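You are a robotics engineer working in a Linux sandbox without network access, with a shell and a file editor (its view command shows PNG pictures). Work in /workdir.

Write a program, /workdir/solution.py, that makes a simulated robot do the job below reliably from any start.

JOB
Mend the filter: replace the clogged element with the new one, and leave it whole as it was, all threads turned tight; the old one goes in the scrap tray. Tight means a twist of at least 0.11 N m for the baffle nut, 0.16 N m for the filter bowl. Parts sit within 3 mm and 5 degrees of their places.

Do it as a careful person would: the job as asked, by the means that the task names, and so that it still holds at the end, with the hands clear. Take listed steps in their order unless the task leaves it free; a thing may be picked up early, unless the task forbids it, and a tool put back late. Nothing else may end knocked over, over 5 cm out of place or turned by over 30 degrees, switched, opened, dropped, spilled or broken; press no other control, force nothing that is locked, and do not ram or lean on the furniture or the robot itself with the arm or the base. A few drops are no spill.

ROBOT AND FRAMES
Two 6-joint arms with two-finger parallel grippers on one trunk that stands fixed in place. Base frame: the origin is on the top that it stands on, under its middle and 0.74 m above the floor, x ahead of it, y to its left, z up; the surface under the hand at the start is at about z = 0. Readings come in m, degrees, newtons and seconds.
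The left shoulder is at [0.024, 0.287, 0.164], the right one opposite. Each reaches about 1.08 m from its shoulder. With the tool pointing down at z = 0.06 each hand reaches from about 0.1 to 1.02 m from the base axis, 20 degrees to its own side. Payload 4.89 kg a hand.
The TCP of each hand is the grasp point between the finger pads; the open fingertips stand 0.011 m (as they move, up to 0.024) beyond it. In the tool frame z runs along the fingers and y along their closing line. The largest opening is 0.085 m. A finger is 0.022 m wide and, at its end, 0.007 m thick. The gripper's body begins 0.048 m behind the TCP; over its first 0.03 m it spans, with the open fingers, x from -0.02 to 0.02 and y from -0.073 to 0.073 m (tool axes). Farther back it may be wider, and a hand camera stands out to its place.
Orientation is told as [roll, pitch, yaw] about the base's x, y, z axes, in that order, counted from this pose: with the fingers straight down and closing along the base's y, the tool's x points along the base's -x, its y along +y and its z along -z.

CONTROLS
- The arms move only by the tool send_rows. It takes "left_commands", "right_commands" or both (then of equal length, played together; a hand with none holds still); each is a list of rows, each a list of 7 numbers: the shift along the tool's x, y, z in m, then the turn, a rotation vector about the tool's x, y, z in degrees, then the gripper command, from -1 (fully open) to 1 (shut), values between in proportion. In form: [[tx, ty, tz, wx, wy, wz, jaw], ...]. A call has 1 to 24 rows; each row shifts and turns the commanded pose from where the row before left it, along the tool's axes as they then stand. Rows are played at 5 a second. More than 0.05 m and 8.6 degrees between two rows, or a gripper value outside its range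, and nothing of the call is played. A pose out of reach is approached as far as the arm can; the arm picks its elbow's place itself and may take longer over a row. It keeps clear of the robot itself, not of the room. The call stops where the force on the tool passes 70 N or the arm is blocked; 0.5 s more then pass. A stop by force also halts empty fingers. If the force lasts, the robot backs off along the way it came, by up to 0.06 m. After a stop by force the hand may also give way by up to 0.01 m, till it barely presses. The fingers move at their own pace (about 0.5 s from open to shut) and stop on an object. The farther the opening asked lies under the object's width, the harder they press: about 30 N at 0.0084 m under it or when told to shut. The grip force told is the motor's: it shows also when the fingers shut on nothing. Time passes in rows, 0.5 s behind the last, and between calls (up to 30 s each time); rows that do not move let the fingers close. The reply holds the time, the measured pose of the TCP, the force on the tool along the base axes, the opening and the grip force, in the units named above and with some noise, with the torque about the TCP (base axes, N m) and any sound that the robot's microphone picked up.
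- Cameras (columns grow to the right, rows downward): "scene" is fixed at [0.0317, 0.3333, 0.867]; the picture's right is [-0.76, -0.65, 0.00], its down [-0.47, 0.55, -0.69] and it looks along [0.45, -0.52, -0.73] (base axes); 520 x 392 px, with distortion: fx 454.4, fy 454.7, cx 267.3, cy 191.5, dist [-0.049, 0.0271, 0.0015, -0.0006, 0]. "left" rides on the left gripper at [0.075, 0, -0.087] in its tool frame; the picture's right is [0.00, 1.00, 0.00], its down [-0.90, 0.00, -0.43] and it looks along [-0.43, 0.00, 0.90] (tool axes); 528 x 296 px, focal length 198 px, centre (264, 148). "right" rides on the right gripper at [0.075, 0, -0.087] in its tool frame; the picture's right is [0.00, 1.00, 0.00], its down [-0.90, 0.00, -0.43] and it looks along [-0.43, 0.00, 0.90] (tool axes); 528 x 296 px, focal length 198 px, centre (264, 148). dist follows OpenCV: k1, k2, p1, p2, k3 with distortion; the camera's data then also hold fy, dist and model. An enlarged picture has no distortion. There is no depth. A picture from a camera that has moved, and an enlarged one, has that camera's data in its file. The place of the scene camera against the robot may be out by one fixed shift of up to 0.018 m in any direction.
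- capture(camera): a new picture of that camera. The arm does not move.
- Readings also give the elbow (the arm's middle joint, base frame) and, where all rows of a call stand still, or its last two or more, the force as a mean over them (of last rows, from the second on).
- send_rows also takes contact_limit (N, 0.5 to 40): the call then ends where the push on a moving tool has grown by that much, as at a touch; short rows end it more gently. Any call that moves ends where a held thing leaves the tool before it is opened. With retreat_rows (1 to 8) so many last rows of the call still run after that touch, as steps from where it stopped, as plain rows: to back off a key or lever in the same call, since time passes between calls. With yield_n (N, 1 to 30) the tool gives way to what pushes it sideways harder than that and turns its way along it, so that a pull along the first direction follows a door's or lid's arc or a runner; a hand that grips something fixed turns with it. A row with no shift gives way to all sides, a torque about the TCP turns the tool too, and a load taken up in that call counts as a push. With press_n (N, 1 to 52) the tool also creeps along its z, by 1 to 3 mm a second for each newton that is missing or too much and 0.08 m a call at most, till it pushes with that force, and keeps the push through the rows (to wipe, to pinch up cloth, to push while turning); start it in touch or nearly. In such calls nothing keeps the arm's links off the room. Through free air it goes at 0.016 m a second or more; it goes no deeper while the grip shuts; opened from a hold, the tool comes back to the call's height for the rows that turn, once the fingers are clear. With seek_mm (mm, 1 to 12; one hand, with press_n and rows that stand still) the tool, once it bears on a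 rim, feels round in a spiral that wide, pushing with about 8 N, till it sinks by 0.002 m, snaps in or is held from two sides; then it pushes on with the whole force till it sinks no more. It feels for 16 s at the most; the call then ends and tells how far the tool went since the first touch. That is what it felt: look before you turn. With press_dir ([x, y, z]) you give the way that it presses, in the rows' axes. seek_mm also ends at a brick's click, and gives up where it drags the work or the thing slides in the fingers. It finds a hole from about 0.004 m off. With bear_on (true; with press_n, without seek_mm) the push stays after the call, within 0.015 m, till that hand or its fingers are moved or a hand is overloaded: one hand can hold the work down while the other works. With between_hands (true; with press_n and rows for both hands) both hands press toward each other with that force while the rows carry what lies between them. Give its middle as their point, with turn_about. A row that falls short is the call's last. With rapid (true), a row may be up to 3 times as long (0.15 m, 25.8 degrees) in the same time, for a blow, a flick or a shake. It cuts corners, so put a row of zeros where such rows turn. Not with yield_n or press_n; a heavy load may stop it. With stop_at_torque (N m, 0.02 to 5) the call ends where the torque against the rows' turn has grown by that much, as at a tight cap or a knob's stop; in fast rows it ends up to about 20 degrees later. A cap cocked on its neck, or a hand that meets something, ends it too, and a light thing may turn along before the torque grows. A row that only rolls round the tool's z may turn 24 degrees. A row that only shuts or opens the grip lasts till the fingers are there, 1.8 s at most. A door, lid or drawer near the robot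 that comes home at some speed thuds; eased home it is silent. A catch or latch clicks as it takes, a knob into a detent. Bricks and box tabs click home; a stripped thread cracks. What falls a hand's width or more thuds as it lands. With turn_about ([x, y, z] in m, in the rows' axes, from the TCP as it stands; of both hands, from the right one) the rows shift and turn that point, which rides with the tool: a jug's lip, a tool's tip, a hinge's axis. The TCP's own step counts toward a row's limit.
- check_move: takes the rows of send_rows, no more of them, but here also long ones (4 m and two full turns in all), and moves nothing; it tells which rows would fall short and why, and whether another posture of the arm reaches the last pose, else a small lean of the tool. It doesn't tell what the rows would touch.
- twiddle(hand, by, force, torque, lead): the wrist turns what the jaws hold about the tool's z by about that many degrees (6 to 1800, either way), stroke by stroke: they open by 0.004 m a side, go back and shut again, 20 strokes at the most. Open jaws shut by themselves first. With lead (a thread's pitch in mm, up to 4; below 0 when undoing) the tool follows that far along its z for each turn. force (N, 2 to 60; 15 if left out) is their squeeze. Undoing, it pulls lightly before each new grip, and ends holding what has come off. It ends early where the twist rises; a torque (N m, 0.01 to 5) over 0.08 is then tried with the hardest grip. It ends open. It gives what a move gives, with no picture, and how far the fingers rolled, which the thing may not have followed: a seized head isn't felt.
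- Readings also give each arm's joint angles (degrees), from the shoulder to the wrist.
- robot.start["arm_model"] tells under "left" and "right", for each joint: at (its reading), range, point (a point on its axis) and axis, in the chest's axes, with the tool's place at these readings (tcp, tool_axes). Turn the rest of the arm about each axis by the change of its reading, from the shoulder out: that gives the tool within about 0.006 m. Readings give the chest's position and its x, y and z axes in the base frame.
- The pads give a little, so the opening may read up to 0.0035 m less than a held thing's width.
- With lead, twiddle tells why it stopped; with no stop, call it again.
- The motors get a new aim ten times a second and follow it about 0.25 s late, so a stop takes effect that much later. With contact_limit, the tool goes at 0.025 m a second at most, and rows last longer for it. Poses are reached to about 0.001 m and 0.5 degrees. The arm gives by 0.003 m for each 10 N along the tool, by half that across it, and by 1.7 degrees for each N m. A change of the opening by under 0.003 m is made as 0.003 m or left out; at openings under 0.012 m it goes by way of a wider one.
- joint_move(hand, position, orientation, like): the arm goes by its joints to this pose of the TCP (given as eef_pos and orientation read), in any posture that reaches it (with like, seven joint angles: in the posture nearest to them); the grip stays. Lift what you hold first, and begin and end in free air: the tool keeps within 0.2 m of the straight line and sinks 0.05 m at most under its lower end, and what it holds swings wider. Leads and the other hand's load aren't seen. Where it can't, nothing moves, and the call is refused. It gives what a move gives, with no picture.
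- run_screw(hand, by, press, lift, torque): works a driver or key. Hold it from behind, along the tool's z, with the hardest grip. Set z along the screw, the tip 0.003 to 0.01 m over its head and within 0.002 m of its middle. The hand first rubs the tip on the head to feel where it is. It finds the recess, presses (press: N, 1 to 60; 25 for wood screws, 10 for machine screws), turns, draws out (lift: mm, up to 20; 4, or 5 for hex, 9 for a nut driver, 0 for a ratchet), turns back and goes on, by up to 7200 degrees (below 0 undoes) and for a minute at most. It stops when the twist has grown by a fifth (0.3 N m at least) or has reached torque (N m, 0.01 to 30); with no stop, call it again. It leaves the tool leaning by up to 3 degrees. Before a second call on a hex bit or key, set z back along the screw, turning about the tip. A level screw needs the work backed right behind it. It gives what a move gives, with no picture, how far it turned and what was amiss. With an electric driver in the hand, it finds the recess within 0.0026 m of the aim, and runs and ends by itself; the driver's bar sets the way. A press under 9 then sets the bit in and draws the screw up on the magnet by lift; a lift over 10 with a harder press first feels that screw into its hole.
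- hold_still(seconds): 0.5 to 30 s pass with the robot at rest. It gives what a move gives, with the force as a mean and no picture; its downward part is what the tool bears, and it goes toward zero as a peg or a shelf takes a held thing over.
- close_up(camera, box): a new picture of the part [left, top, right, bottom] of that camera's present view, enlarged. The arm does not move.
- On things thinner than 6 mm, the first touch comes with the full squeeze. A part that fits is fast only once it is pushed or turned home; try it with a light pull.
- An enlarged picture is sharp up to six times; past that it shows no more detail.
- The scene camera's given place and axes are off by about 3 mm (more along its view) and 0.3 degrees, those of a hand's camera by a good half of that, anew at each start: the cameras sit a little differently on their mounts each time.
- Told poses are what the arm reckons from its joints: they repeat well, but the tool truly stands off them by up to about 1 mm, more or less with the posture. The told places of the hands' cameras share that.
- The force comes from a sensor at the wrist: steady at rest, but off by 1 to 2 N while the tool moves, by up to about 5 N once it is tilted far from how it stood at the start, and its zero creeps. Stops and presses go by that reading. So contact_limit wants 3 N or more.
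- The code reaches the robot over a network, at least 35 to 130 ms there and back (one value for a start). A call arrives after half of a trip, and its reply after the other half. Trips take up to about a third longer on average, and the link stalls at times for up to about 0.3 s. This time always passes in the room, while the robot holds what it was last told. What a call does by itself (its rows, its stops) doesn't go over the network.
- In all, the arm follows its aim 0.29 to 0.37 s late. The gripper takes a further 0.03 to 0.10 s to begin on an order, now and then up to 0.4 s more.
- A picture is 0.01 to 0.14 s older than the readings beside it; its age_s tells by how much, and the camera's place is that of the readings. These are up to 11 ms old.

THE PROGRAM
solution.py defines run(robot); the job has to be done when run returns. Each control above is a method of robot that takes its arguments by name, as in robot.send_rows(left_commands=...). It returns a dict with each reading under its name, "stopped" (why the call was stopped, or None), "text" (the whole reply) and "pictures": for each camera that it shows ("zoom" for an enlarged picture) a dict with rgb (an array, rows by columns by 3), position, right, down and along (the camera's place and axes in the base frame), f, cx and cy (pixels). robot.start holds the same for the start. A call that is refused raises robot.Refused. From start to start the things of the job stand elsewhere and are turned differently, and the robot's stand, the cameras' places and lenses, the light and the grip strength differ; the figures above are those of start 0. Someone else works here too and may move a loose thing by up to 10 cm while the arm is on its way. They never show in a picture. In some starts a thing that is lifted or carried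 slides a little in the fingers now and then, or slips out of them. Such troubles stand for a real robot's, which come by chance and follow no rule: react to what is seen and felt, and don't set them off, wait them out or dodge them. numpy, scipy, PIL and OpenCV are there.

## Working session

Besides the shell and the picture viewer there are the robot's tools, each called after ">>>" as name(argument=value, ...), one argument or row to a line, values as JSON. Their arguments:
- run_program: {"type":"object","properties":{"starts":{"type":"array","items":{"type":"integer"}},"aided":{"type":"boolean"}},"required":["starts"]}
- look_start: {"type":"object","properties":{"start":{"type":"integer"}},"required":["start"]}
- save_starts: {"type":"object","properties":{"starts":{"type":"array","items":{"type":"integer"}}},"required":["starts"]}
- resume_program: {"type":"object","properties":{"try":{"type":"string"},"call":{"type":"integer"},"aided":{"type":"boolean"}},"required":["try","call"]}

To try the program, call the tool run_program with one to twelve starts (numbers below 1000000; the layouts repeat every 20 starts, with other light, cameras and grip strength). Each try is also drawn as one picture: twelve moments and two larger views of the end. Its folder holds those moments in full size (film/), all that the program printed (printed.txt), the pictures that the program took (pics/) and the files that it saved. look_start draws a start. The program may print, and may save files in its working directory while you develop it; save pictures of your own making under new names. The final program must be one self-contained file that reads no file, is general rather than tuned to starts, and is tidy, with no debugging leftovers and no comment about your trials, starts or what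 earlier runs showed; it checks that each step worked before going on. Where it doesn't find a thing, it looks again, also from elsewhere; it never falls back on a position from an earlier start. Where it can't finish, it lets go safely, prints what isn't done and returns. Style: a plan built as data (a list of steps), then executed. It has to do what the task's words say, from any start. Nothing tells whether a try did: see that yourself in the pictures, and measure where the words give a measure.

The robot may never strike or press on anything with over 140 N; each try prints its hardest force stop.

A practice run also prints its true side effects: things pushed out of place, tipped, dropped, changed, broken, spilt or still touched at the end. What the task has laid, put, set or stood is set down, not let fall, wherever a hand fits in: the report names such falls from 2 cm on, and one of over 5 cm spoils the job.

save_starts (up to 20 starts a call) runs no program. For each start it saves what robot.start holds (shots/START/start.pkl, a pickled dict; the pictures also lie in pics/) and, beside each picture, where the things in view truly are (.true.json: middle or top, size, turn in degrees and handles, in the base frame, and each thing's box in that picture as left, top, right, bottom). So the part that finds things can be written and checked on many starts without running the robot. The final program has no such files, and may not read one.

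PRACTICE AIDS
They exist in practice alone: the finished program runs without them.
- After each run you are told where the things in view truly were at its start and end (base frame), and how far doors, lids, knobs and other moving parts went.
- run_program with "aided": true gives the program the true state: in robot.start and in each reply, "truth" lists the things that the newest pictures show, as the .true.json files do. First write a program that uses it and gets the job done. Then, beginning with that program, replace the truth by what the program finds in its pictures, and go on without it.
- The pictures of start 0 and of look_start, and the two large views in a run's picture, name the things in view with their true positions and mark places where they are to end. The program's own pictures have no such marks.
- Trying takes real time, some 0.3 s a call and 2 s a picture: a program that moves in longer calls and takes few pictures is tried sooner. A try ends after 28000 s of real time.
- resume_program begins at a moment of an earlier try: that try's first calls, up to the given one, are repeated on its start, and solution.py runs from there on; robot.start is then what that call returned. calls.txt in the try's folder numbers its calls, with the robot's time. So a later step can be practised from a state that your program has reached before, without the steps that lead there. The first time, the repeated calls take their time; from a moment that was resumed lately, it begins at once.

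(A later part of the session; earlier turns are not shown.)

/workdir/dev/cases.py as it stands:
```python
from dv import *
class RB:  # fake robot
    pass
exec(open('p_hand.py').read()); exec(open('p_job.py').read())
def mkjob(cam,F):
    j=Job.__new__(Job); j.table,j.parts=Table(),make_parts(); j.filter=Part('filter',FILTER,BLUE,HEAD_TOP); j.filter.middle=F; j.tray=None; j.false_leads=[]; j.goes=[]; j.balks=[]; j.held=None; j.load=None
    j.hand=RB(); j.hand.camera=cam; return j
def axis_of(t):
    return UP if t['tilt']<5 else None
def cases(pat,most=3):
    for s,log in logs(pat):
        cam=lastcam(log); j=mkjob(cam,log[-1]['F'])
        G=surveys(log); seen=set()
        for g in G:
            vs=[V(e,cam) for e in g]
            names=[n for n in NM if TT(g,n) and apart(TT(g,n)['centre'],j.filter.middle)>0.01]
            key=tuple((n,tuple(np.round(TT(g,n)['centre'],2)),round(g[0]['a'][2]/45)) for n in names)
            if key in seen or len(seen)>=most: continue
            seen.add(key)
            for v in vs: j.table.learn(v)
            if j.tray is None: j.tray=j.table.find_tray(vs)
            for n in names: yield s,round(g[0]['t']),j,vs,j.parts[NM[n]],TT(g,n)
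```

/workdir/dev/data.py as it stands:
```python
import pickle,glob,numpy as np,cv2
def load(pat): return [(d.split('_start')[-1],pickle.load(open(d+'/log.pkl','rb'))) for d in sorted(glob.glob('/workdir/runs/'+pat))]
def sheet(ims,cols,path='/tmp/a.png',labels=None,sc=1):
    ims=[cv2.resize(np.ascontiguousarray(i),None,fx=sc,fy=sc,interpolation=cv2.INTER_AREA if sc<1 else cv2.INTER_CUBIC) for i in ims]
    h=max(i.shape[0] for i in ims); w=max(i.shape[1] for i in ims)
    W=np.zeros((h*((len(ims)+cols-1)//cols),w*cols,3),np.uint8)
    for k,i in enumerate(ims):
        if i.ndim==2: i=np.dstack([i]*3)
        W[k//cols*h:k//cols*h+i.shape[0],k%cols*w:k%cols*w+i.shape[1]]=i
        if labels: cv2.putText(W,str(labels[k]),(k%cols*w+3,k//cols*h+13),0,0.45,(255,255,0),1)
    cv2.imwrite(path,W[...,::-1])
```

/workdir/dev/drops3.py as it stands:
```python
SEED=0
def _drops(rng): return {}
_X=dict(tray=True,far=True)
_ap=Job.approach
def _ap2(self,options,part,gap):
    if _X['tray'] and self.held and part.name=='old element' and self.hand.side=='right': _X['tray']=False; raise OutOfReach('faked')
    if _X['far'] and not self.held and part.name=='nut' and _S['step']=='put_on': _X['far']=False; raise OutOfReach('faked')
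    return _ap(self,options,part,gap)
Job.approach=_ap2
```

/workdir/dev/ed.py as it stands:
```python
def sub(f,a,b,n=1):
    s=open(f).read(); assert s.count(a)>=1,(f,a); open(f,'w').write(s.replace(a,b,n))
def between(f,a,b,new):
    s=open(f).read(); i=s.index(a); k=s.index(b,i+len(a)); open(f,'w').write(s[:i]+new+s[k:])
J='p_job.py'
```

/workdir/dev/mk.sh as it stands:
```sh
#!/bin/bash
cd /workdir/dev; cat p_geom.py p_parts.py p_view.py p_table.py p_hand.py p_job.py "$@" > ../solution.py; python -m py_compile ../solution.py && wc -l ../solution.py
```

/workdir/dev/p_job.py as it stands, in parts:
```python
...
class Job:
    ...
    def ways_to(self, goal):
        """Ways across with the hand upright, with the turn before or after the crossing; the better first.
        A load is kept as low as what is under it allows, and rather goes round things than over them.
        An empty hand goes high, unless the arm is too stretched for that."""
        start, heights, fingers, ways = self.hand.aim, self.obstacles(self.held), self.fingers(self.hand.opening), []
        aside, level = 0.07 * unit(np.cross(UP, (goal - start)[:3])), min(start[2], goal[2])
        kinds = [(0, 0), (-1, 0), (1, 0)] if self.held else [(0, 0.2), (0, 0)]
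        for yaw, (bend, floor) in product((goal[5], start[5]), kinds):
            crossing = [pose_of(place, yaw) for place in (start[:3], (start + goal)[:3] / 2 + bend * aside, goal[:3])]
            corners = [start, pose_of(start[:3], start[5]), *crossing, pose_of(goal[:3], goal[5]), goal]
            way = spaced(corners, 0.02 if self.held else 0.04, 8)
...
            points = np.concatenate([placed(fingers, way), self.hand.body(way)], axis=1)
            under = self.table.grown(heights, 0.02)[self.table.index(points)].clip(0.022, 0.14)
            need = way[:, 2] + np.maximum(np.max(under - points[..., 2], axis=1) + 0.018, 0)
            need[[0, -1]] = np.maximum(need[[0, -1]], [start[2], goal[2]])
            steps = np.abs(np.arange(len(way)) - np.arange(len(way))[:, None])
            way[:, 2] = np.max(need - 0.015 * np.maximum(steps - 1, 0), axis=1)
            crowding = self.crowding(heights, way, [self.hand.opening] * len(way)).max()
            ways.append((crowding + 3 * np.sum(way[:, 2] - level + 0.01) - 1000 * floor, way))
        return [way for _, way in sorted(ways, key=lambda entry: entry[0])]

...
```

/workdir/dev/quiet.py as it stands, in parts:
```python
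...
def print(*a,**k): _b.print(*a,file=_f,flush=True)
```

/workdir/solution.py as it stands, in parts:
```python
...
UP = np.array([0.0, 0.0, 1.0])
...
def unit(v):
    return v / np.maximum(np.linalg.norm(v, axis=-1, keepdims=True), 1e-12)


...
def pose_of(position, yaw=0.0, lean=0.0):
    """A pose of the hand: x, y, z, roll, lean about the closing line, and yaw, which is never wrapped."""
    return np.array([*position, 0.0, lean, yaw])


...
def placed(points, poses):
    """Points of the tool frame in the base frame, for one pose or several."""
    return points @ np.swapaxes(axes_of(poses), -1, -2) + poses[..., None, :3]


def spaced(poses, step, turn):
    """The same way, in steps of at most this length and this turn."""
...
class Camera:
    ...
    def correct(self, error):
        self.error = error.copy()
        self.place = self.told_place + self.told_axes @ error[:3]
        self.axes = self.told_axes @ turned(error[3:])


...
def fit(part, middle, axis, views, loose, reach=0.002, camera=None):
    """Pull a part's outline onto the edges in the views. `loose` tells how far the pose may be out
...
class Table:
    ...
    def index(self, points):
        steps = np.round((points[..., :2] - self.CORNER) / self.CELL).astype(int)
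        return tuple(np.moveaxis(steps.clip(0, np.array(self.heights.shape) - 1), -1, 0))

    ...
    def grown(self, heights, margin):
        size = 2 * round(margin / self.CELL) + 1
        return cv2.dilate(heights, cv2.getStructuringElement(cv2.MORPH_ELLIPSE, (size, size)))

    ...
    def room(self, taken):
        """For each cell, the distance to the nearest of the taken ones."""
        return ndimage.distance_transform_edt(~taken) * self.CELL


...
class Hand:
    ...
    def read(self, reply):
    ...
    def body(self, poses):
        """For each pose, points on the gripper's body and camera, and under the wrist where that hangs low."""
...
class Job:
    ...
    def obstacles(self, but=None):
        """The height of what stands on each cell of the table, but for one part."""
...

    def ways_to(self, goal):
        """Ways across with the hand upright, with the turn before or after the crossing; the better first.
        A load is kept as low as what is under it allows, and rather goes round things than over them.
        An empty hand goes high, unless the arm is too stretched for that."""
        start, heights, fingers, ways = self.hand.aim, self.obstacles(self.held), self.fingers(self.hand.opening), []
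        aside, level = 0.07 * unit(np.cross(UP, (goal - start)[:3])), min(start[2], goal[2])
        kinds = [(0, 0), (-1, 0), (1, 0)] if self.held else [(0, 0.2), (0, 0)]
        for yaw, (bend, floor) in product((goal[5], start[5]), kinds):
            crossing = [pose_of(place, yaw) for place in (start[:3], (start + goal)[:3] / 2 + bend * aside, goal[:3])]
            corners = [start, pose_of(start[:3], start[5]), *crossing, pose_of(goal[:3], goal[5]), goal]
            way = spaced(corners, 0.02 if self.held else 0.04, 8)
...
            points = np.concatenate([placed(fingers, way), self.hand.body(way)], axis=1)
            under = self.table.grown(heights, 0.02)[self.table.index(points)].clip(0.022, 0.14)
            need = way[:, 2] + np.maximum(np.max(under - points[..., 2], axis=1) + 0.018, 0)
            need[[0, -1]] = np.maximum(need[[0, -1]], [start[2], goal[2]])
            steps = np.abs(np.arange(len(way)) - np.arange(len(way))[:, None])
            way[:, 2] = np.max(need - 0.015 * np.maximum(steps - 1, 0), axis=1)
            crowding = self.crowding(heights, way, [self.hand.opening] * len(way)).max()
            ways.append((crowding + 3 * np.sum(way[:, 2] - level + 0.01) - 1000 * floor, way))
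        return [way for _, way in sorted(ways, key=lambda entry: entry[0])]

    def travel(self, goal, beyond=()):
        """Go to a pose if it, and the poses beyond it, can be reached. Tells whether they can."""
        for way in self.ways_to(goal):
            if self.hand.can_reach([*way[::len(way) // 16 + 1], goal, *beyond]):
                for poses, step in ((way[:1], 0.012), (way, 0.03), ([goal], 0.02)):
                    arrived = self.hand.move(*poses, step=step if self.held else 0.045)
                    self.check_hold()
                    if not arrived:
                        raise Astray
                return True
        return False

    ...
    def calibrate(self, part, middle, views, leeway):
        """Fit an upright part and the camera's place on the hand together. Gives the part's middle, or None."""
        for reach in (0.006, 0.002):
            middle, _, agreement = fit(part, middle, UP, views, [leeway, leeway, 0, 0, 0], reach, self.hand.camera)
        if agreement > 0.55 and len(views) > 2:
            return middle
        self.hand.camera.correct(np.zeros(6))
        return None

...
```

View /workdir/runs/040_start177/film.png

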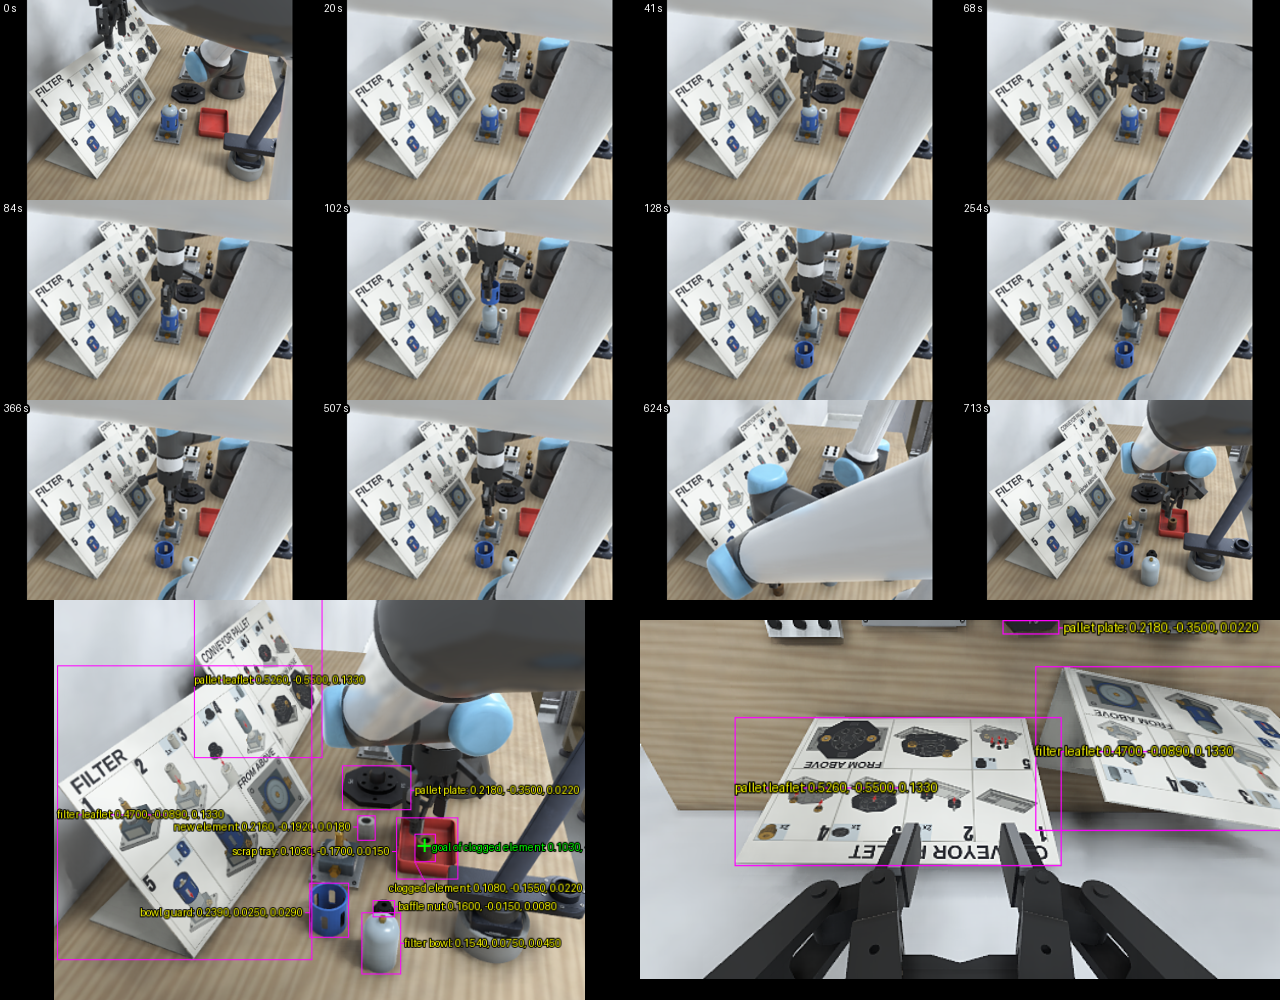

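```bash
cd /workdir/dev; cat > x.py <<'E'
from ed import *
sub(J,'''            way[:, 2] = level if self.held else np.where(np.abs(way[:, 4]) < 5, np.maximum(way[:, 2], floor), level)
''','''            way[:, 2] = np.where(np.abs(way[:, 4]) < 5, np.maximum(way[:, 2], floor), level) if floor else level
''')
sub(J,'''            need[[0, -1]] = np.maximum(need[[0, -1]], [start[2], goal[2]])
''','''            if floor or self.held:
                need[[0, -1]] = np.maximum(need[[0, -1]], [start[2], goal[2]])
''')
sub(J,'An empty hand goes high, unless the arm is too stretched for that.','An empty hand goes high, unless the arm is too stretched or too cramped for that.')
E
python x.py; ./mk.sh trace.py drops3.py; awk 'length>120' p_*.py
```

```text
1453 ../solution.py
```

>>> run_program(
  starts=[177,197],
  aided=true,
)

```text
start 177: the program ran to its end; ended at 1385 s after 1179 calls; force stops 0; side effects: none; picture: runs/041_start177/film.png
truly, at the start (base frame, m): new element middle [0.216, -0.192, 0.018], turned -71.0 degrees; filter bowl middle [0.248, -0.1, 0.081], turned -90.0 degrees; bowl guard middle [0.248, -0.1, 0.065], turned -90.0 degrees; scrap tray top [0.103, -0.17, 0.004], turned 92.0 degrees; filter leaflet middle [0.47, -0.089, 0.133], turned -100.0 degrees; pallet leaflet middle [0.526, -0.55, 0.133], turned -90.0 degrees; pallet plate middle [0.218, -0.35, 0.022], turned -86.0 degrees; pad holder middle [0.258, -0.74, 0.007], turned -90.0 degrees; rest pad middle [0.236, -0.782, 0.016], turned -90.0 degrees
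truly, at the end (base frame, m): new element middle [0.29, 0.139, 0.018], turned 18.0 degrees; baffle nut middle [0.159, -0.015, 0.008], turned 152.0 degrees; filter bowl middle [0.155, 0.075, 0.045], turned -89.0 degrees; bowl guard middle [0.239, 0.025, 0.029], turned -90.0 degrees; clogged element middle [0.11, -0.155, 0.022], turned -120.0 degrees; scrap tray top [0.103, -0.17, 0.004], turned 92.0 degrees; scrap tray middle [0.103, -0.17, 0.015], turned 92.0 degrees; filter leaflet middle [0.47, -0.089, 0.133], turned -100.0 degrees; pallet plate middle [0.218, -0.35, 0.022], turned -86.0 degrees; pallet leaflet middle [0.526, -0.55, 0.133], turned -90.0 degrees
Stopped: the guard is nowhere to be seen. Not done: fit the new element; screw the baffle nut on tight; screw the bowl on tight; put the guard back.

start 197: the program ran to its end; ended at 1011 s after 1805 calls; force stops 0; side effects: none; picture: runs/041_start197/film.png
truly, at the start (base frame, m): new element middle [0.216, -0.192, 0.018], turned -71.0 degrees; filter bowl middle [0.248, -0.1, 0.081], turned -90.0 degrees; bowl guard middle [0.248, -0.1, 0.065], turned -90.0 degrees; scrap tray top [0.103, -0.17, 0.004], turned 92.0 degrees; pallet leaflet middle [0.526, -0.55, 0.133], turned -90.0 degrees; filter leaflet middle [0.47, -0.089, 0.133], turned -100.0 degrees; pad holder middle [0.258, -0.74, 0.007], turned -90.0 degrees
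truly, at the end (base frame, m): new element middle [0.216, -0.192, 0.018], turned -71.0 degrees; baffle nut middle [0.154, -0.02, 0.008], turned 151.0 degrees; filter bowl middle [0.15, 0.065, 0.045], turned -119.0 degrees; bowl guard middle [0.236, 0.024, 0.029], turned -81.0 degrees; clogged element middle [0.113, -0.156, 0.022], turned -120.0 degrees; scrap tray top [0.103, -0.17, 0.004], turned 92.0 degrees; scrap tray middle [0.103, -0.17, 0.015], turned 92.0 degrees; pallet plate middle [0.218, -0.35, 0.022], turned -86.0 degrees; filter leaflet middle [0.47, -0.089, 0.133], turned -100.0 degrees; pallet leaflet middle [0.526, -0.55, 0.133], turned -90.0 degrees
Stopped: the hand can't get there with the new element. Not done: fit the new element; screw the baffle nut on tight; screw the bowl on tight; put the guard back.
```

```bash
cd /workdir/dev; for s in 177 197; do echo == $s; awk '$1+0>625' ../runs/041_start$s/trace.txt | sed 's/  */ /g' | cut -c1-200 | grep -v "anyhow\|inspect" | awk '/noreach/{n++; if(n>1) next} !/noreach/{n=0} {print}' | head -42; done
```

```text
== 177
 627.1 confirm -> [0.2862 0.1447 0.018 ] err [0.2 0.7 0. ] tilt 0/0 q 0.73
 632.4 confirm -> [0.2862 0.1448 0.018 ] err [0.2 0.8 0. ] tilt 0/0 q 0.72
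 645.9 close_on -> True 
 648.8 measure_load -> True [-0.3 0.5 22.3] [-0. -0. -1.] err [ 1. 0.5 -0.6] tilt 0/0 q 0.74
 648.8 noreach# 1 left hand would fall short: row 11 (row 11: the arm would meet the other arm; short by 0.041 m and 0.0 degrees; no clear posture reaches the last pose
 662.0 approach -> ([ 0.1095 -0.1552 0.0444 0. -0. -30. ] 0.044) 
 667.4 STOP send_rows stopped in row 17 (left hand): the force on the tool changed by as much as was asked; the [0.4491, -0.4693, 0.421] [-0.1, 0.6, -0.1]
 671.1 confirm -> [ 0.1107 -0.1548 0.022 ] err [ 0.7 0.2 -0. ] tilt 0/0 q 0.70
 671.1 lower -> True 
 672.9 STOP send_rows short [0.4491, -0.4693, 0.421] [0.0, 0.5, -0.1]
 672.9 carry_out put_on fitted new element
 672.9 pick_up new element
 672.9 noreach# 51 right hand would fall short: row 1, 2, 3, 4, 5, 6, 7, 8, 9, 10, 11, 12, 13, 14 (row 1: the arm would meet the other arm; short by 0.222 m and 0.0 degr
 672.9 approach RAISES OutOfReach the hand can't get there with the new element
 672.9 close_on RAISES OutOfReach the hand can't get there with the new element
 672.9 pick_up RAISES OutOfReach the hand can't get there with the new element
 672.9 by_left_hand take_off shifted new element
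 672.9 noreach# 371 right hand would fall short: row 1, 2, 3, 4, 5, 6, 7, 8, 9, 10, 11, 12, 13 (row 1: the arm would meet the other arm; short by 0.101 m and 0.0 degrees;
 729.6 calibrate -> cam [0. 0. 0. 0. 0. 0.]
 729.6 carry_out take_off shifted new element
 729.6 find new element
 764.2 survey -> <7> tray [ 0.1125 -0.17 ] [0.103, -0.17, 0.015]
 764.2 search new element <7>
 779.8 search -> [ 0.2171 -0.1924 0.0149] err [ 1.1 -0.4 -3.1] tilt 0/0 q 0.52
 779.8 pick_up new element
 789.5 approach -> ([ 0.2171 -0.1924 0.0369 0. 0. -90. ] 0.044) 
 791.7 confirm -> [ 0.2162 -0.1927 0.0149] err [ 0.2 -0.7 -3.1] tilt 0/0 q 0.57
 795.0 confirm -> [ 0.2162 -0.1929 0.0149] err [ 0.2 -0.9 -3.1] tilt 0/0 q 0.61
 800.5 close_on -> True 
 802.3 park
 803.4 measure_load -> True [-1.6 0. 25.8] [-0.01 0. -1. ] err [-0.4 -2.1 -5.9] tilt 1/0 q 0.66
 815.1 DRIFT [-2.5 1.5 -1. ] travel {'step': 0.02}
 815.1 approach -> ([ 0.2884 0.14 0.044 0. -0. 0. ] 0.043) 
 818.8 STOP send_rows stopped in row 15 (left hand): the force on the tool changed by as much as was asked; the [0.449, -0.4692, 0.4211] [-0.3, 0.5, 0.0]
 822.6 confirm RAISES Astray things are not where they were thought to be
 822.6 lower RAISES Astray things are not where they were thought to be
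 822.6 park RAISES Astray things are not where they were thought to be
 822.6 find new element
 858.5 survey -> <7> tray [ 0.1125 -0.17 ] [0.103, -0.17, 0.015]
 858.5 search new element <7>
 900.5 search -> None q 0.28
 916.8 noreach# 381 left hand would fall short: row 10, 11, 12 (row 10: joint 6 at its end (1 is at the shoulder); short by 0.001 m and 4.0 degrees; another posture of th
== 197
 642.4 twiddle -574.0 -540.0 it has come off its thread and is still held [0.2482, -0.1002, 0.1214] [-0.7, 0.3, -169.3] 0.024
 643.5 park
 644.6 measure_load -> True [-0.5 -0.1 21.7] [-0. 0. -1.] err [-0.4 0.1 -1.4] tilt 1/0 q 0.71
 653.5 approach -> ([ 0.1546 -0.0204 0.0292 0. -0. 60. ] 0.038) 
 656.6 STOP send_rows stopped in row 13 (right hand): the force on the tool changed by as much as was asked; the [0.155, -0.02, 0.0282] [0.0, -0.2, 1.1]
 660.0 confirm -> [ 0.155 -0.02 0.0075] err [ 1. -0. -0.5] tilt 0/0 q 0.72
 660.0 lower -> True 
 660.0 carry_out scrap scrapped old element
 660.0 pick_up old element
 666.3 approach -> ([ 0.2483 -0.1 0.085 0. 0. 0. ] 0.044) 
 679.3 close_on -> True 
 682.2 measure_load -> True [ 0.1 -0.1 21.8] [ 0.01 -0. -1. ] err [ 0. 0.1 -0.2] tilt 0/0 q 0.76
 682.2 park
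 683.4 measure_load -> True [ 0. -0.2 21.8] [ 0.01 -0. -1. ] err [ 0.1 0.1 -0.2] tilt 0/0 q 0.77
 689.9 approach -> ([0.285 0.1402 0.0398 0. 0. 0. ] 0.044) 
 693.0 STOP send_rows stopped in row 12 (right hand): the force on the tool changed by as much as was asked; the [0.2852, 0.1389, 0.0397] [0.1, -0.5, 0.7]
 696.6 confirm -> [0.2855 0.139 0.018 ] err [0.5 0. 0. ] tilt 0/0 q 0.81
 696.6 lower -> True 
 696.6 by_left_hand scrap scrapped old element
 716.6 calibrate -> [0.2364 0.0247 0.029 ] cam [-1.1 0.1 1.5 1.1 -0.3 2.7]
 716.6 carry_out scrap scrapped old element
 716.6 find old element
 750.2 survey -> <7> tray [ 0.1125 -0.17 ] [0.103, -0.17, 0.015]
 750.2 search old element <7>
 760.5 search -> [0.2851 0.1395 0.0192] err [0.1 0.5 1.2] tilt 0/0 q 0.16
 760.5 pick_up old element
 764.6 approach -> ([0.2851 0.1395 0.0412 0. 0. 0. ] 0.044) 
 766.7 confirm -> [0.2847 0.1391 0.0192] err [-0.3 0.1 1.2] tilt 0/0 q 0.70
 767.9 confirm -> [0.2847 0.1391 0.0192] err [-0.3 0.1 1.2] tilt 0/0 q 0.69
 776.4 close_on -> True 
 779.2 measure_load -> True [ 0.5 0.1 22.2] [-0. -0. -1.] err [ 0.3 -0.1 1.2] tilt 0/0 q 0.66
 779.2 noreach# 1 left hand would fall short: row 10 (row 10: the arm would meet the other arm; short by 0.026 m and 0.0 degrees; no clear posture reaches the last pose
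 791.9 approach -> ([ 0.1129 -0.1554 0.0442 0. -0. -30. ] 0.044) 
 797.0 STOP send_rows stopped in row 17 (left hand): the force on the tool changed by as much as was asked; the [0.4489, -0.4696, 0.4208] [-0.3, 0.1, -0.2]
 800.6 confirm -> [ 0.1131 -0.156 0.022 ] err [ 0.1 -0. 0. ] tilt 0/0 q 0.74
 800.6 lower -> True 
 800.6 noreach# 61 left hand would fall short: row 1, 2, 3, 4, 5, 6, 7, 8, 9, 10, 11, 12, 13, 14 (row 1: the arm would meet the other arm; short by 0.116 m and 0.0 degre
 802.1 STOP send_rows short [0.4489, -0.4696, 0.4208] [-0.3, 0.6, -0.2]
 802.1 carry_out put_on fitted new element
 802.1 pick_up new element
 802.1 noreach# 71 right hand would fall short: row 1, 2, 3, 4, 5, 6, 7, 8, 9, 10, 11, 12, 13, 14, 15, 16 (row 1: the arm would meet the other arm; short by 0.235 m and 
 802.1 approach RAISES OutOfReach the hand can't get there with the new element
```

```bash
cd /workdir/dev; cat > x.py <<'E'
from ed import *
between(J,'''    def ways_to(self, goal):''','''    def travel''','''    def ways_to(self, goal):
        """Ways across with the hand upright, with the turn before or after the crossing; the better first.
        A load is kept as low as what is under it allows, and rather goes round things than over them.
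        An empty hand goes high. It may duck where the arm is too stretched for that, if there is room."""
        start, heights, fingers, ways = self.hand.aim, self.obstacles(self.held), self.fingers(self.hand.opening), []
        aside, level = 0.07 * unit(np.cross(UP, (goal - start)[:3])), min(start[2], goal[2])
        kinds = [(0, False), (-1, False), (1, False)] if self.held else [(0, False), (0, True)]
        for yaw, (bend, ducked) in product((goal[5], start[5]), kinds):
            crossing = [pose_of(place, yaw) for place in (start[:3], (start + goal)[:3] / 2 + bend * aside, goal[:3])]
            corners = [start, pose_of(start[:3], start[5]), *crossing, pose_of(goal[:3], goal[5]), goal]
            way = spaced(corners, 0.02 if self.held else 0.04, 8)
            way[:, 2] = np.where((np.abs(way[:, 4]) >= 5) | bool(self.held or ducked), level, way[:, 2].clip(0.2))
            points = np.concatenate([placed(fingers, way), self.hand.body(way)], axis=1)
            under = self.table.grown(heights, 0.02)[self.table.index(points)].clip(0.022, 0.14)
            need = way[:, 2] + np.maximum(np.max(under - points[..., 2], axis=1) + 0.018, 0)
            if not ducked:
                need[[0, -1]] = np.maximum(need[[0, -1]], [start[2], goal[2]])
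            steps = np.abs(np.arange(len(way)) - np.arange(len(way))[:, None])
            way[:, 2] = np.max(need - 0.015 * np.maximum(steps - 1, 0), axis=1)
            crowding = self.crowding(heights, way, [self.hand.opening] * len(way)).max()
            if not ducked or crowding < 12:
                ways.append((1000 * ducked + crowding + 3 * np.sum(way[:, 2] - level + 0.01), way))
        return [way for _, way in sorted(ways, key=lambda entry: entry[0])]

''')
sub(J,'''        for reach in (0.006, 0.002):
            middle, _, agreement = fit(part, middle, UP, views, [leeway''','''        before = self.hand.camera.error
        for reach in (0.006, 0.002):
            middle, _, agreement = fit(part, middle, UP, views, [leeway''')
sub(J,'self.hand.camera.correct(np.zeros(6))\n        return None','self.hand.camera.correct(before)\n        return None')
E
python x.py; python t5.py | tail -4 | cut -c1-150; awk 'length>120' p_*.py; cp p_*.py bak/; ./mk.sh; grep -n -i "trial\|practice\|debug\|truth\|open(\|pickle\|print(" ../solution.py
```

```text
   grip [  0.1981   0.001    0.0403   0.       0.     -13.088 ] 0.072 0.04s
   grip [  0.1974  -0.0023   0.0399   0.     -15.      76.912 ] 0.071 0.05s
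   nudge [  0.1733   0.044    0.0719   0.       0.     -60.    ]
   park [   0.31      0.075     0.0415    0.       -0.     -120.    ] [0.089 0.089 0.089 0.09  0.09  0.09  0.09  0.084 0.082 0.082 0.082 0.082 0.082 0
1347 ../solution.py
1343:        print("The filter is mended.")
1345:        print(f"Stopped: {reason}. Not done: {'; '.join(step[0] for step in steps)}.")
```

```bash
cd /workdir; python - <<'E'
import ast,collections,re
src=open('solution.py').read(); t=ast.parse(src)
words=collections.Counter(re.findall(r'[A-Za-z_]\w*',src))
for n in ast.walk(t):
    if isinstance(n,(ast.FunctionDef,ast.ClassDef)) and words[n.name]<2: print('unused def',n.name)
    if isinstance(n,ast.FunctionDef):
        st={x.id for x in ast.walk(n) if isinstance(x,ast.Name) and isinstance(x.ctx,ast.Store)}|{a.arg for a in n.args.args}
        ld={x.id for x in ast.walk(n) if isinstance(x,ast.Name) and isinstance(x.ctx,ast.Load)}
        if st-ld-{'_','self'}: print(n.name,'unused',st-ld-{'_','self'})
for n in t.body:
    if isinstance(n,ast.Assign):
        for x in ast.walk(n.targets[0]):
            if isinstance(x,ast.Name) and words[x.id]<2: print('unused const',x.id)
E
md5sum solution.py
```

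```text
unused def run
set_downs unused {'middle'}
9d3c730bc891161e62878233bcbf62d2  solution.py
```

>>> run_program(
  starts=[200,201,202,203,204,205,206,207,208,209,210,217],
)

```text
start 200: the program ran to its end; ended at 1050 s after 392 calls; force stops 0; side effects: none; picture: runs/042_start200/film.png
truly, at the start (base frame, m): new element middle [0.287, -0.059, 0.018], turned -81.0 degrees; filter bowl middle [0.348, -0.1, 0.081], turned -90.0 degrees; bowl guard middle [0.348, -0.1, 0.065], turned -90.0 degrees; scrap tray top [0.335, 0.103, 0.004], turned -90.0 degrees; filter leaflet middle [0.588, -0.074, 0.133], turned -94.0 degrees; pallet leaflet middle [0.626, -0.55, 0.133], turned -90.0 degrees; scrap tray middle [0.335, 0.103, 0.015], turned -90.0 degrees; pallet plate middle [0.318, -0.35, 0.022], turned -86.0 degrees
truly, at the end (base frame, m): new element middle [0.348, -0.1, 0.063], turned -81.0 degrees; filter bowl middle [0.348, -0.1, 0.081], turned -131.0 degrees; bowl guard middle [0.348, -0.1, 0.065], turned -84.0 degrees; clogged element middle [0.336, 0.098, 0.022], turned -90.0 degrees; scrap tray top [0.335, 0.103, 0.004], turned -90.0 degrees; filter leaflet middle [0.588, -0.074, 0.133], turned -94.0 degrees; scrap tray middle [0.335, 0.103, 0.015], turned -90.0 degrees; pallet plate middle [0.318, -0.35, 0.022], turned -86.0 degrees
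The filter is mended.

start 201: the program ran to its end; ended at 981 s after 380 calls; force stops 0; side effects: none; picture: runs/042_start201/film.png
truly, at the start (base frame, m): new element middle [0.26, -0.125, 0.018], turned -101.0 degrees; filter bowl middle [0.348, -0.1, 0.081], turned -90.0 degrees; bowl guard middle [0.348, -0.1, 0.065], turned -90.0 degrees; scrap tray top [0.309, 0.121, 0.004], turned -65.0 degrees; filter leaflet middle [0.539, -0.071, 0.133], turned -92.0 degrees; pallet plate middle [0.318, -0.35, 0.022], turned -86.0 degrees; pallet leaflet middle [0.627, -0.55, 0.133], turned -90.0 degrees; scrap tray middle [0.309, 0.121, 0.015], turned -65.0 degrees
truly, at the end (base frame, m): filter bowl middle [0.348, -0.1, 0.081], turned -105.0 degrees; bowl guard middle [0.348, -0.1, 0.065], turned -91.0 degrees; clogged element middle [0.306, 0.12, 0.022], turned -60.0 degrees; scrap tray top [0.309, 0.121, 0.004], turned -65.0 degrees; filter leaflet middle [0.539, -0.071, 0.133], turned -92.0 degrees; scrap tray middle [0.309, 0.121, 0.015], turned -65.0 degrees; pallet plate middle [0.318, -0.35, 0.022], turned -86.0 degrees
The filter is mended.

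start 202: the program ran to its end; ended at 987 s after 376 calls; force stops 0; side effects: none; picture: runs/042_start202/film.png
truly, at the start (base frame, m): new element middle [0.337, -0.08, 0.018], turned 45.0 degrees; filter bowl middle [0.348, 0.0, 0.081], turned -90.0 degrees; bowl guard middle [0.348, 0.0, 0.065], turned -90.0 degrees; scrap tray top [0.281, 0.171, 0.004], turned -54.0 degrees; filter leaflet middle [0.606, 0.007, 0.133], turned -97.0 degrees; scrap tray middle [0.281, 0.171, 0.015], turned -54.0 degrees; pallet leaflet middle [0.627, -0.45, 0.133], turned -90.0 degrees; pallet plate middle [0.318, -0.25, 0.022], turned -86.0 degrees
truly, at the end (base frame, m): filter bowl middle [0.348, 0.0, 0.081], turned -84.0 degrees; bowl guard middle [0.348, 0.0, 0.065], turned -90.0 degrees; clogged element middle [0.282, 0.17, 0.022], turned -60.0 degrees; scrap tray top [0.281, 0.171, 0.004], turned -54.0 degrees; filter leaflet middle [0.606, 0.007, 0.133], turned -97.0 degrees; scrap tray middle [0.281, 0.171, 0.015], turned -54.0 degrees; pallet plate middle [0.318, -0.25, 0.022], turned -86.0 degrees
The filter is mended.

start 203: the program ran to its end; ended at 1008 s after 354 calls; force stops 0; side effects: none; picture: runs/042_start203/film.png
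truly, at the start (base frame, m): new element middle [0.369, -0.033, 0.018], turned 80.0 degrees; filter bowl middle [0.348, 0.05, 0.081], turned -90.0 degrees; bowl guard middle [0.348, 0.05, 0.065], turned -90.0 degrees; scrap tray top [0.314, 0.211, 0.004], turned -118.0 degrees; filter leaflet middle [0.586, 0.132, 0.133], turned -89.0 degrees; pallet leaflet middle [0.627, -0.4, 0.133], turned -90.0 degrees; pallet plate middle [0.318, -0.2, 0.022], turned -86.0 degrees
truly, at the end (base frame, m): filter bowl middle [0.348, 0.05, 0.081], turned -89.0 degrees; bowl guard middle [0.348, 0.05, 0.065], turned -90.0 degrees; clogged element middle [0.311, 0.209, 0.022], turned -90.0 degrees; scrap tray top [0.314, 0.212, 0.004], turned -118.0 degrees; filter leaflet middle [0.586, 0.132, 0.133], turned -89.0 degrees; scrap tray middle [0.314, 0.212, 0.015], turned -118.0 degrees; pallet plate middle [0.318, -0.2, 0.022], turned -86.0 degrees
The filter is mended.

start 204: the program ran to its end; ended at 1141 s after 480 calls; force stops 0; side effects: none; picture: runs/042_start204/film.png
truly, at the start (base frame, m): new element middle [0.357, -0.122, 0.018], turned -100.0 degrees; filter bowl middle [0.298, -0.05, 0.081], turned -90.0 degrees; bowl guard middle [0.298, -0.05, 0.065], turned -90.0 degrees; scrap tray top [0.289, 0.158, 0.004], turned -91.0 degrees; filter leaflet middle [0.523, -0.016, 0.133], turned -92.0 degrees; pallet leaflet middle [0.577, -0.5, 0.133], turned -90.0 degrees; scrap tray middle [0.289, 0.158, 0.015], turned -91.0 degrees; pallet plate middle [0.268, -0.3, 0.022], turned -86.0 degrees
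truly, at the end (base frame, m): filter bowl middle [0.298, -0.05, 0.081], turned -14.0 degrees; bowl guard middle [0.298, -0.05, 0.065], turned -90.0 degrees; clogged element middle [0.288, 0.152, 0.022], turned -90.0 degrees; scrap tray top [0.289, 0.158, 0.004], turned -91.0 degrees; filter leaflet middle [0.523, -0.016, 0.133], turned -92.0 degrees; scrap tray middle [0.289, 0.158, 0.015], turned -91.0 degrees; pallet plate middle [0.268, -0.3, 0.022], turned -86.0 degrees
The filter is mended.

start 205: the program ran to its end; ended at 967 s after 358 calls; force stops 0; side effects: none; picture: runs/042_start205/film.png
truly, at the start (base frame, m): new element middle [0.31, -0.116, 0.018], turned -152.0 degrees; filter bowl middle [0.348, -0.05, 0.081], turned -90.0 degrees; bowl guard middle [0.348, -0.05, 0.065], turned -90.0 degrees; scrap tray top [0.203, 0.026, 0.004], turned -94.0 degrees; filter leaflet middle [0.543, 0.023, 0.133], turned -99.0 degrees; pallet leaflet middle [0.626, -0.5, 0.133], turned -90.0 degrees; pallet plate middle [0.318, -0.3, 0.022], turned -86.0 degrees; pallet foot middle [0.248, -0.46, 0.021], turned -90.0 degrees
truly, at the end (base frame, m): new element middle [0.348, -0.051, 0.063], turned 164.0 degrees; filter bowl middle [0.348, -0.05, 0.081], turned -85.0 degrees; bowl guard middle [0.348, -0.05, 0.065], turned -91.0 degrees; clogged element middle [0.204, 0.027, 0.022], turned -90.0 degrees; scrap tray top [0.203, 0.026, 0.004], turned -94.0 degrees; filter leaflet middle [0.543, 0.023, 0.133], turned -99.0 degrees; scrap tray middle [0.203, 0.026, 0.015], turned -94.0 degrees; pallet plate middle [0.318, -0.3, 0.022], turned -86.0 degrees
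The filter is mended.

start 206: the program ran to its end; ended at 978 s after 344 calls; force stops 0; side effects: none; picture: runs/042_start206/film.png
truly, at the start (base frame, m): new element middle [0.204, -0.041, 0.018], turned -61.0 degrees; filter bowl middle [0.348, 0.05, 0.081], turned -90.0 degrees; bowl guard middle [0.348, 0.05, 0.065], turned -90.0 degrees; scrap tray top [0.233, 0.123, 0.004], turned -109.0 degrees; filter leaflet middle [0.535, 0.135, 0.133], turned -99.0 degrees; pallet plate middle [0.318, -0.2, 0.022], turned -86.0 degrees; pallet leaflet middle [0.627, -0.4, 0.133], turned -90.0 degrees
truly, at the end (base frame, m): filter bowl middle [0.348, 0.05, 0.081], turned -86.0 degrees; bowl guard middle [0.348, 0.05, 0.065], turned -90.0 degrees; clogged element middle [0.233, 0.12, 0.022], turned -90.0 degrees; scrap tray top [0.233, 0.123, 0.004], turned -109.0 degrees; filter leaflet middle [0.535, 0.135, 0.133], turned -99.0 degrees; scrap tray middle [0.233, 0.123, 0.015], turned -109.0 degrees; pallet plate middle [0.318, -0.2, 0.022], turned -86.0 degrees
The filter is mended.

start 207: the program ran to its end; ended at 1017 s after 355 calls; force stops 0; side effects: none; picture: runs/042_start207/film.png
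truly, at the start (base frame, m): new element middle [0.239, -0.183, 0.018], turned -17.0 degrees; filter bowl middle [0.298, -0.05, 0.081], turned -90.0 degrees; bowl guard middle [0.298, -0.05, 0.065], turned -90.0 degrees; scrap tray top [0.263, 0.162, 0.004], turned -64.0 degrees; filter leaflet middle [0.501, -0.056, 0.133], turned -91.0 degrees; pallet leaflet middle [0.576, -0.5, 0.133], turned -90.0 degrees; pallet plate middle [0.268, -0.3, 0.022], turned -86.0 degrees; scrap tray middle [0.263, 0.162, 0.015], turned -64.0 degrees
truly, at the end (base frame, m): filter bowl middle [0.298, -0.05, 0.081], turned 114.0 degrees; bowl guard middle [0.298, -0.05, 0.065], turned -89.0 degrees; clogged element middle [0.264, 0.159, 0.022], turned -90.0 degrees; scrap tray top [0.263, 0.162, 0.004], turned -64.0 degrees; filter leaflet middle [0.501, -0.056, 0.133], turned -91.0 degrees; scrap tray middle [0.263, 0.162, 0.015], turned -64.0 degrees; pallet plate middle [0.268, -0.3, 0.022], turned -86.0 degrees
The filter is mended.

start 208: the program ran to its end; ended at 985 s after 345 calls; force stops 0; side effects: none; picture: runs/042_start208/film.png
truly, at the start (base frame, m): filter bowl middle [0.298, -0.05, 0.081], turned -90.0 degrees; bowl guard middle [0.298, -0.05, 0.065], turned -90.0 degrees; scrap tray top [0.144, 0.053, 0.004], turned -101.0 degrees; pallet leaflet middle [0.576, -0.5, 0.133], turned -90.0 degrees; filter leaflet middle [0.521, -0.009, 0.133], turned -99.0 degrees
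truly, at the end (base frame, m): filter bowl middle [0.298, -0.05, 0.081], turned -90.0 degrees; bowl guard middle [0.298, -0.05, 0.065], turned -90.0 degrees; clogged element middle [0.143, 0.053, 0.022], turned -120.0 degrees; scrap tray top [0.144, 0.053, 0.004], turned -101.0 degrees; filter leaflet middle [0.521, -0.009, 0.133], turned -99.0 degrees; scrap tray middle [0.144, 0.053, 0.015], turned -101.0 degrees; pallet plate middle [0.268, -0.3, 0.022], turned -86.0 degrees
The filter is mended.

start 209: the program ran to its end; ended at 1224 s after 540 calls; force stops 0; side effects: none; picture: runs/042_start209/film.png
truly, at the start (base frame, m): new element middle [0.304, -0.117, 0.018], turned 106.0 degrees; filter bowl middle [0.348, -0.05, 0.081], turned -90.0 degrees; bowl guard middle [0.348, -0.05, 0.065], turned -90.0 degrees; scrap tray top [0.26, 0.1, 0.004], turned -109.0 degrees; filter leaflet middle [0.563, 0.066, 0.133], turned -88.0 degrees; pallet leaflet middle [0.626, -0.5, 0.133], turned -90.0 degrees; pallet plate middle [0.318, -0.3, 0.022], turned -86.0 degrees
truly, at the end (base frame, m): filter bowl middle [0.348, -0.05, 0.081], turned 156.0 degrees; bowl guard middle [0.348, -0.05, 0.065], turned -90.0 degrees; clogged element middle [0.26, 0.098, 0.022], turned -90.0 degrees; scrap tray top [0.26, 0.1, 0.004], turned -109.0 degrees; filter leaflet middle [0.563, 0.066, 0.133], turned -88.0 degrees; scrap tray middle [0.26, 0.1, 0.015], turned -109.0 degrees; pallet plate middle [0.318, -0.3, 0.022], turned -86.0 degrees
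The filter is mended.

start 210: the program ran to its end; ended at 945 s after 350 calls; force stops 0; side effects: none; picture: runs/042_start210/film.png
truly, at the start (base frame, m): new element middle [0.28, -0.129, 0.018], turned 62.0 degrees; filter bowl middle [0.298, -0.05, 0.081], turned -90.0 degrees; bowl guard middle [0.298, -0.05, 0.065], turned -90.0 degrees; scrap tray top [0.134, 0.066, 0.004], turned -101.0 degrees; pallet leaflet middle [0.576, -0.5, 0.133], turned -90.0 degrees; filter leaflet middle [0.487, -0.018, 0.133], turned -92.0 degrees; pallet plate middle [0.268, -0.3, 0.022], turned -86.0 degrees
truly, at the end (base frame, m): filter bowl middle [0.298, -0.05, 0.081], turned -85.0 degrees; bowl guard middle [0.298, -0.05, 0.065], turned -90.0 degrees; clogged element middle [0.135, 0.066, 0.022], turned -120.0 degrees; scrap tray top [0.134, 0.066, 0.004], turned -101.0 degrees; filter leaflet middle [0.487, -0.018, 0.133], turned -92.0 degrees; scrap tray middle [0.134, 0.066, 0.015], turned -101.0 degrees; pallet plate middle [0.268, -0.3, 0.022], turned -86.0 degrees
The filter is mended.

start 217: the program ran to its end; ended at 1054 s after 416 calls; force stops 0; side effects: none; picture: runs/042_start217/film.png
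truly, at the start (base frame, m): new element middle [0.216, -0.192, 0.018], turned -71.0 degrees; filter bowl middle [0.248, -0.1, 0.081], turned -90.0 degrees; bowl guard middle [0.248, -0.1, 0.065], turned -90.0 degrees; scrap tray top [0.103, -0.17, 0.004], turned 92.0 degrees; filter leaflet middle [0.471, -0.089, 0.133], turned -100.0 degrees; pallet leaflet middle [0.527, -0.55, 0.133], turned -90.0 degrees
truly, at the end (base frame, m): filter bowl middle [0.248, -0.1, 0.081], turned -86.0 degrees; bowl guard middle [0.248, -0.1, 0.065], turned -90.0 degrees; clogged element middle [0.11, -0.154, 0.022], turned -90.0 degrees; scrap tray top [0.103, -0.17, 0.004], turned 92.0 degrees; filter leaflet middle [0.471, -0.089, 0.133], turned -100.0 degrees; scrap tray middle [0.103, -0.17, 0.015], turned 92.0 degrees; pallet plate middle [0.218, -0.35, 0.022], turned -86.0 degrees
The filter is mended.
```

```bash
cd /workdir/dev; cat > x.py <<'E'
import cv2,glob,sys,numpy as np
from data import sheet
ims=[]
for d in sorted(glob.glob('/workdir/runs/'+sys.argv[1]+'_start*')):
    f=sorted(glob.glob(d+'/pics/*.png'))[-1]
    im=cv2.imread(d+'/film.png')[620:980,640:1280,::-1].copy()
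    im=cv2.resize(im,(528,296)); cv2.putText(im,d[-3:],(5,285),0,0.9,(255,255,255),2); ims.append(im)
sheet(ims,3)
E
cp x.py ends.py; python ends.py 042; ls ../runs/042_start200/pics | tail -12; tail -42 ../runs/042_start200/calls.txt | tr '\n' ';'
```

```text
392_zoom.json
392_zoom.png
395_zoom.json
395_zoom.png
404_zoom.json
404_zoom.png
406_zoom.json
406_zoom.png
412_zoom.json
412_zoom.png
427_zoom.json
427_zoom.png
351 995.5 s check_move;352 997.9 s send_rows;353 999.2 s send_rows;354 1000.1 s send_rows;355 1001.2 s hold_still;356 1001.2 s close_up;357 1002.2 s send_rows;358 1003.3 s hold_still;359 1003.3 s close_up;360 1004.3 s send_rows;361 1005.2 s send_rows;362 1006.1 s send_rows;363 1010.1 s send_rows;364 1011.9 s send_rows;365 1013.6 s send_rows;366 1014.6 s hold_still;367 1014.7 s close_up;368 1015.8 s hold_still;369 1015.9 s close_up;370 1016.0 s check_move;371 1017.3 s send_rows;372 1020.2 s send_rows;373 1021.2 s send_rows;374 1022.2 s hold_still;375 1022.3 s close_up;376 1023.3 s send_rows;377 1028.8 s send_rows;378 1031.5 s send_rows;379 1033.2 s send_rows;380 1034.3 s send_rows;381 1035.8 s send_rows;382 1036.9 s send_rows;383 1037.8 s send_rows;384 1038.8 s send_rows;385 1039.7 s send_rows;386 1043.0 s send_rows;387 1044.4 s send_rows;388 1045.5 s send_rows;389 1046.5 s hold_still;390 1046.6 s close_up;391 1047.8 s send_rows;392 1049.5 s send_rows;
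```

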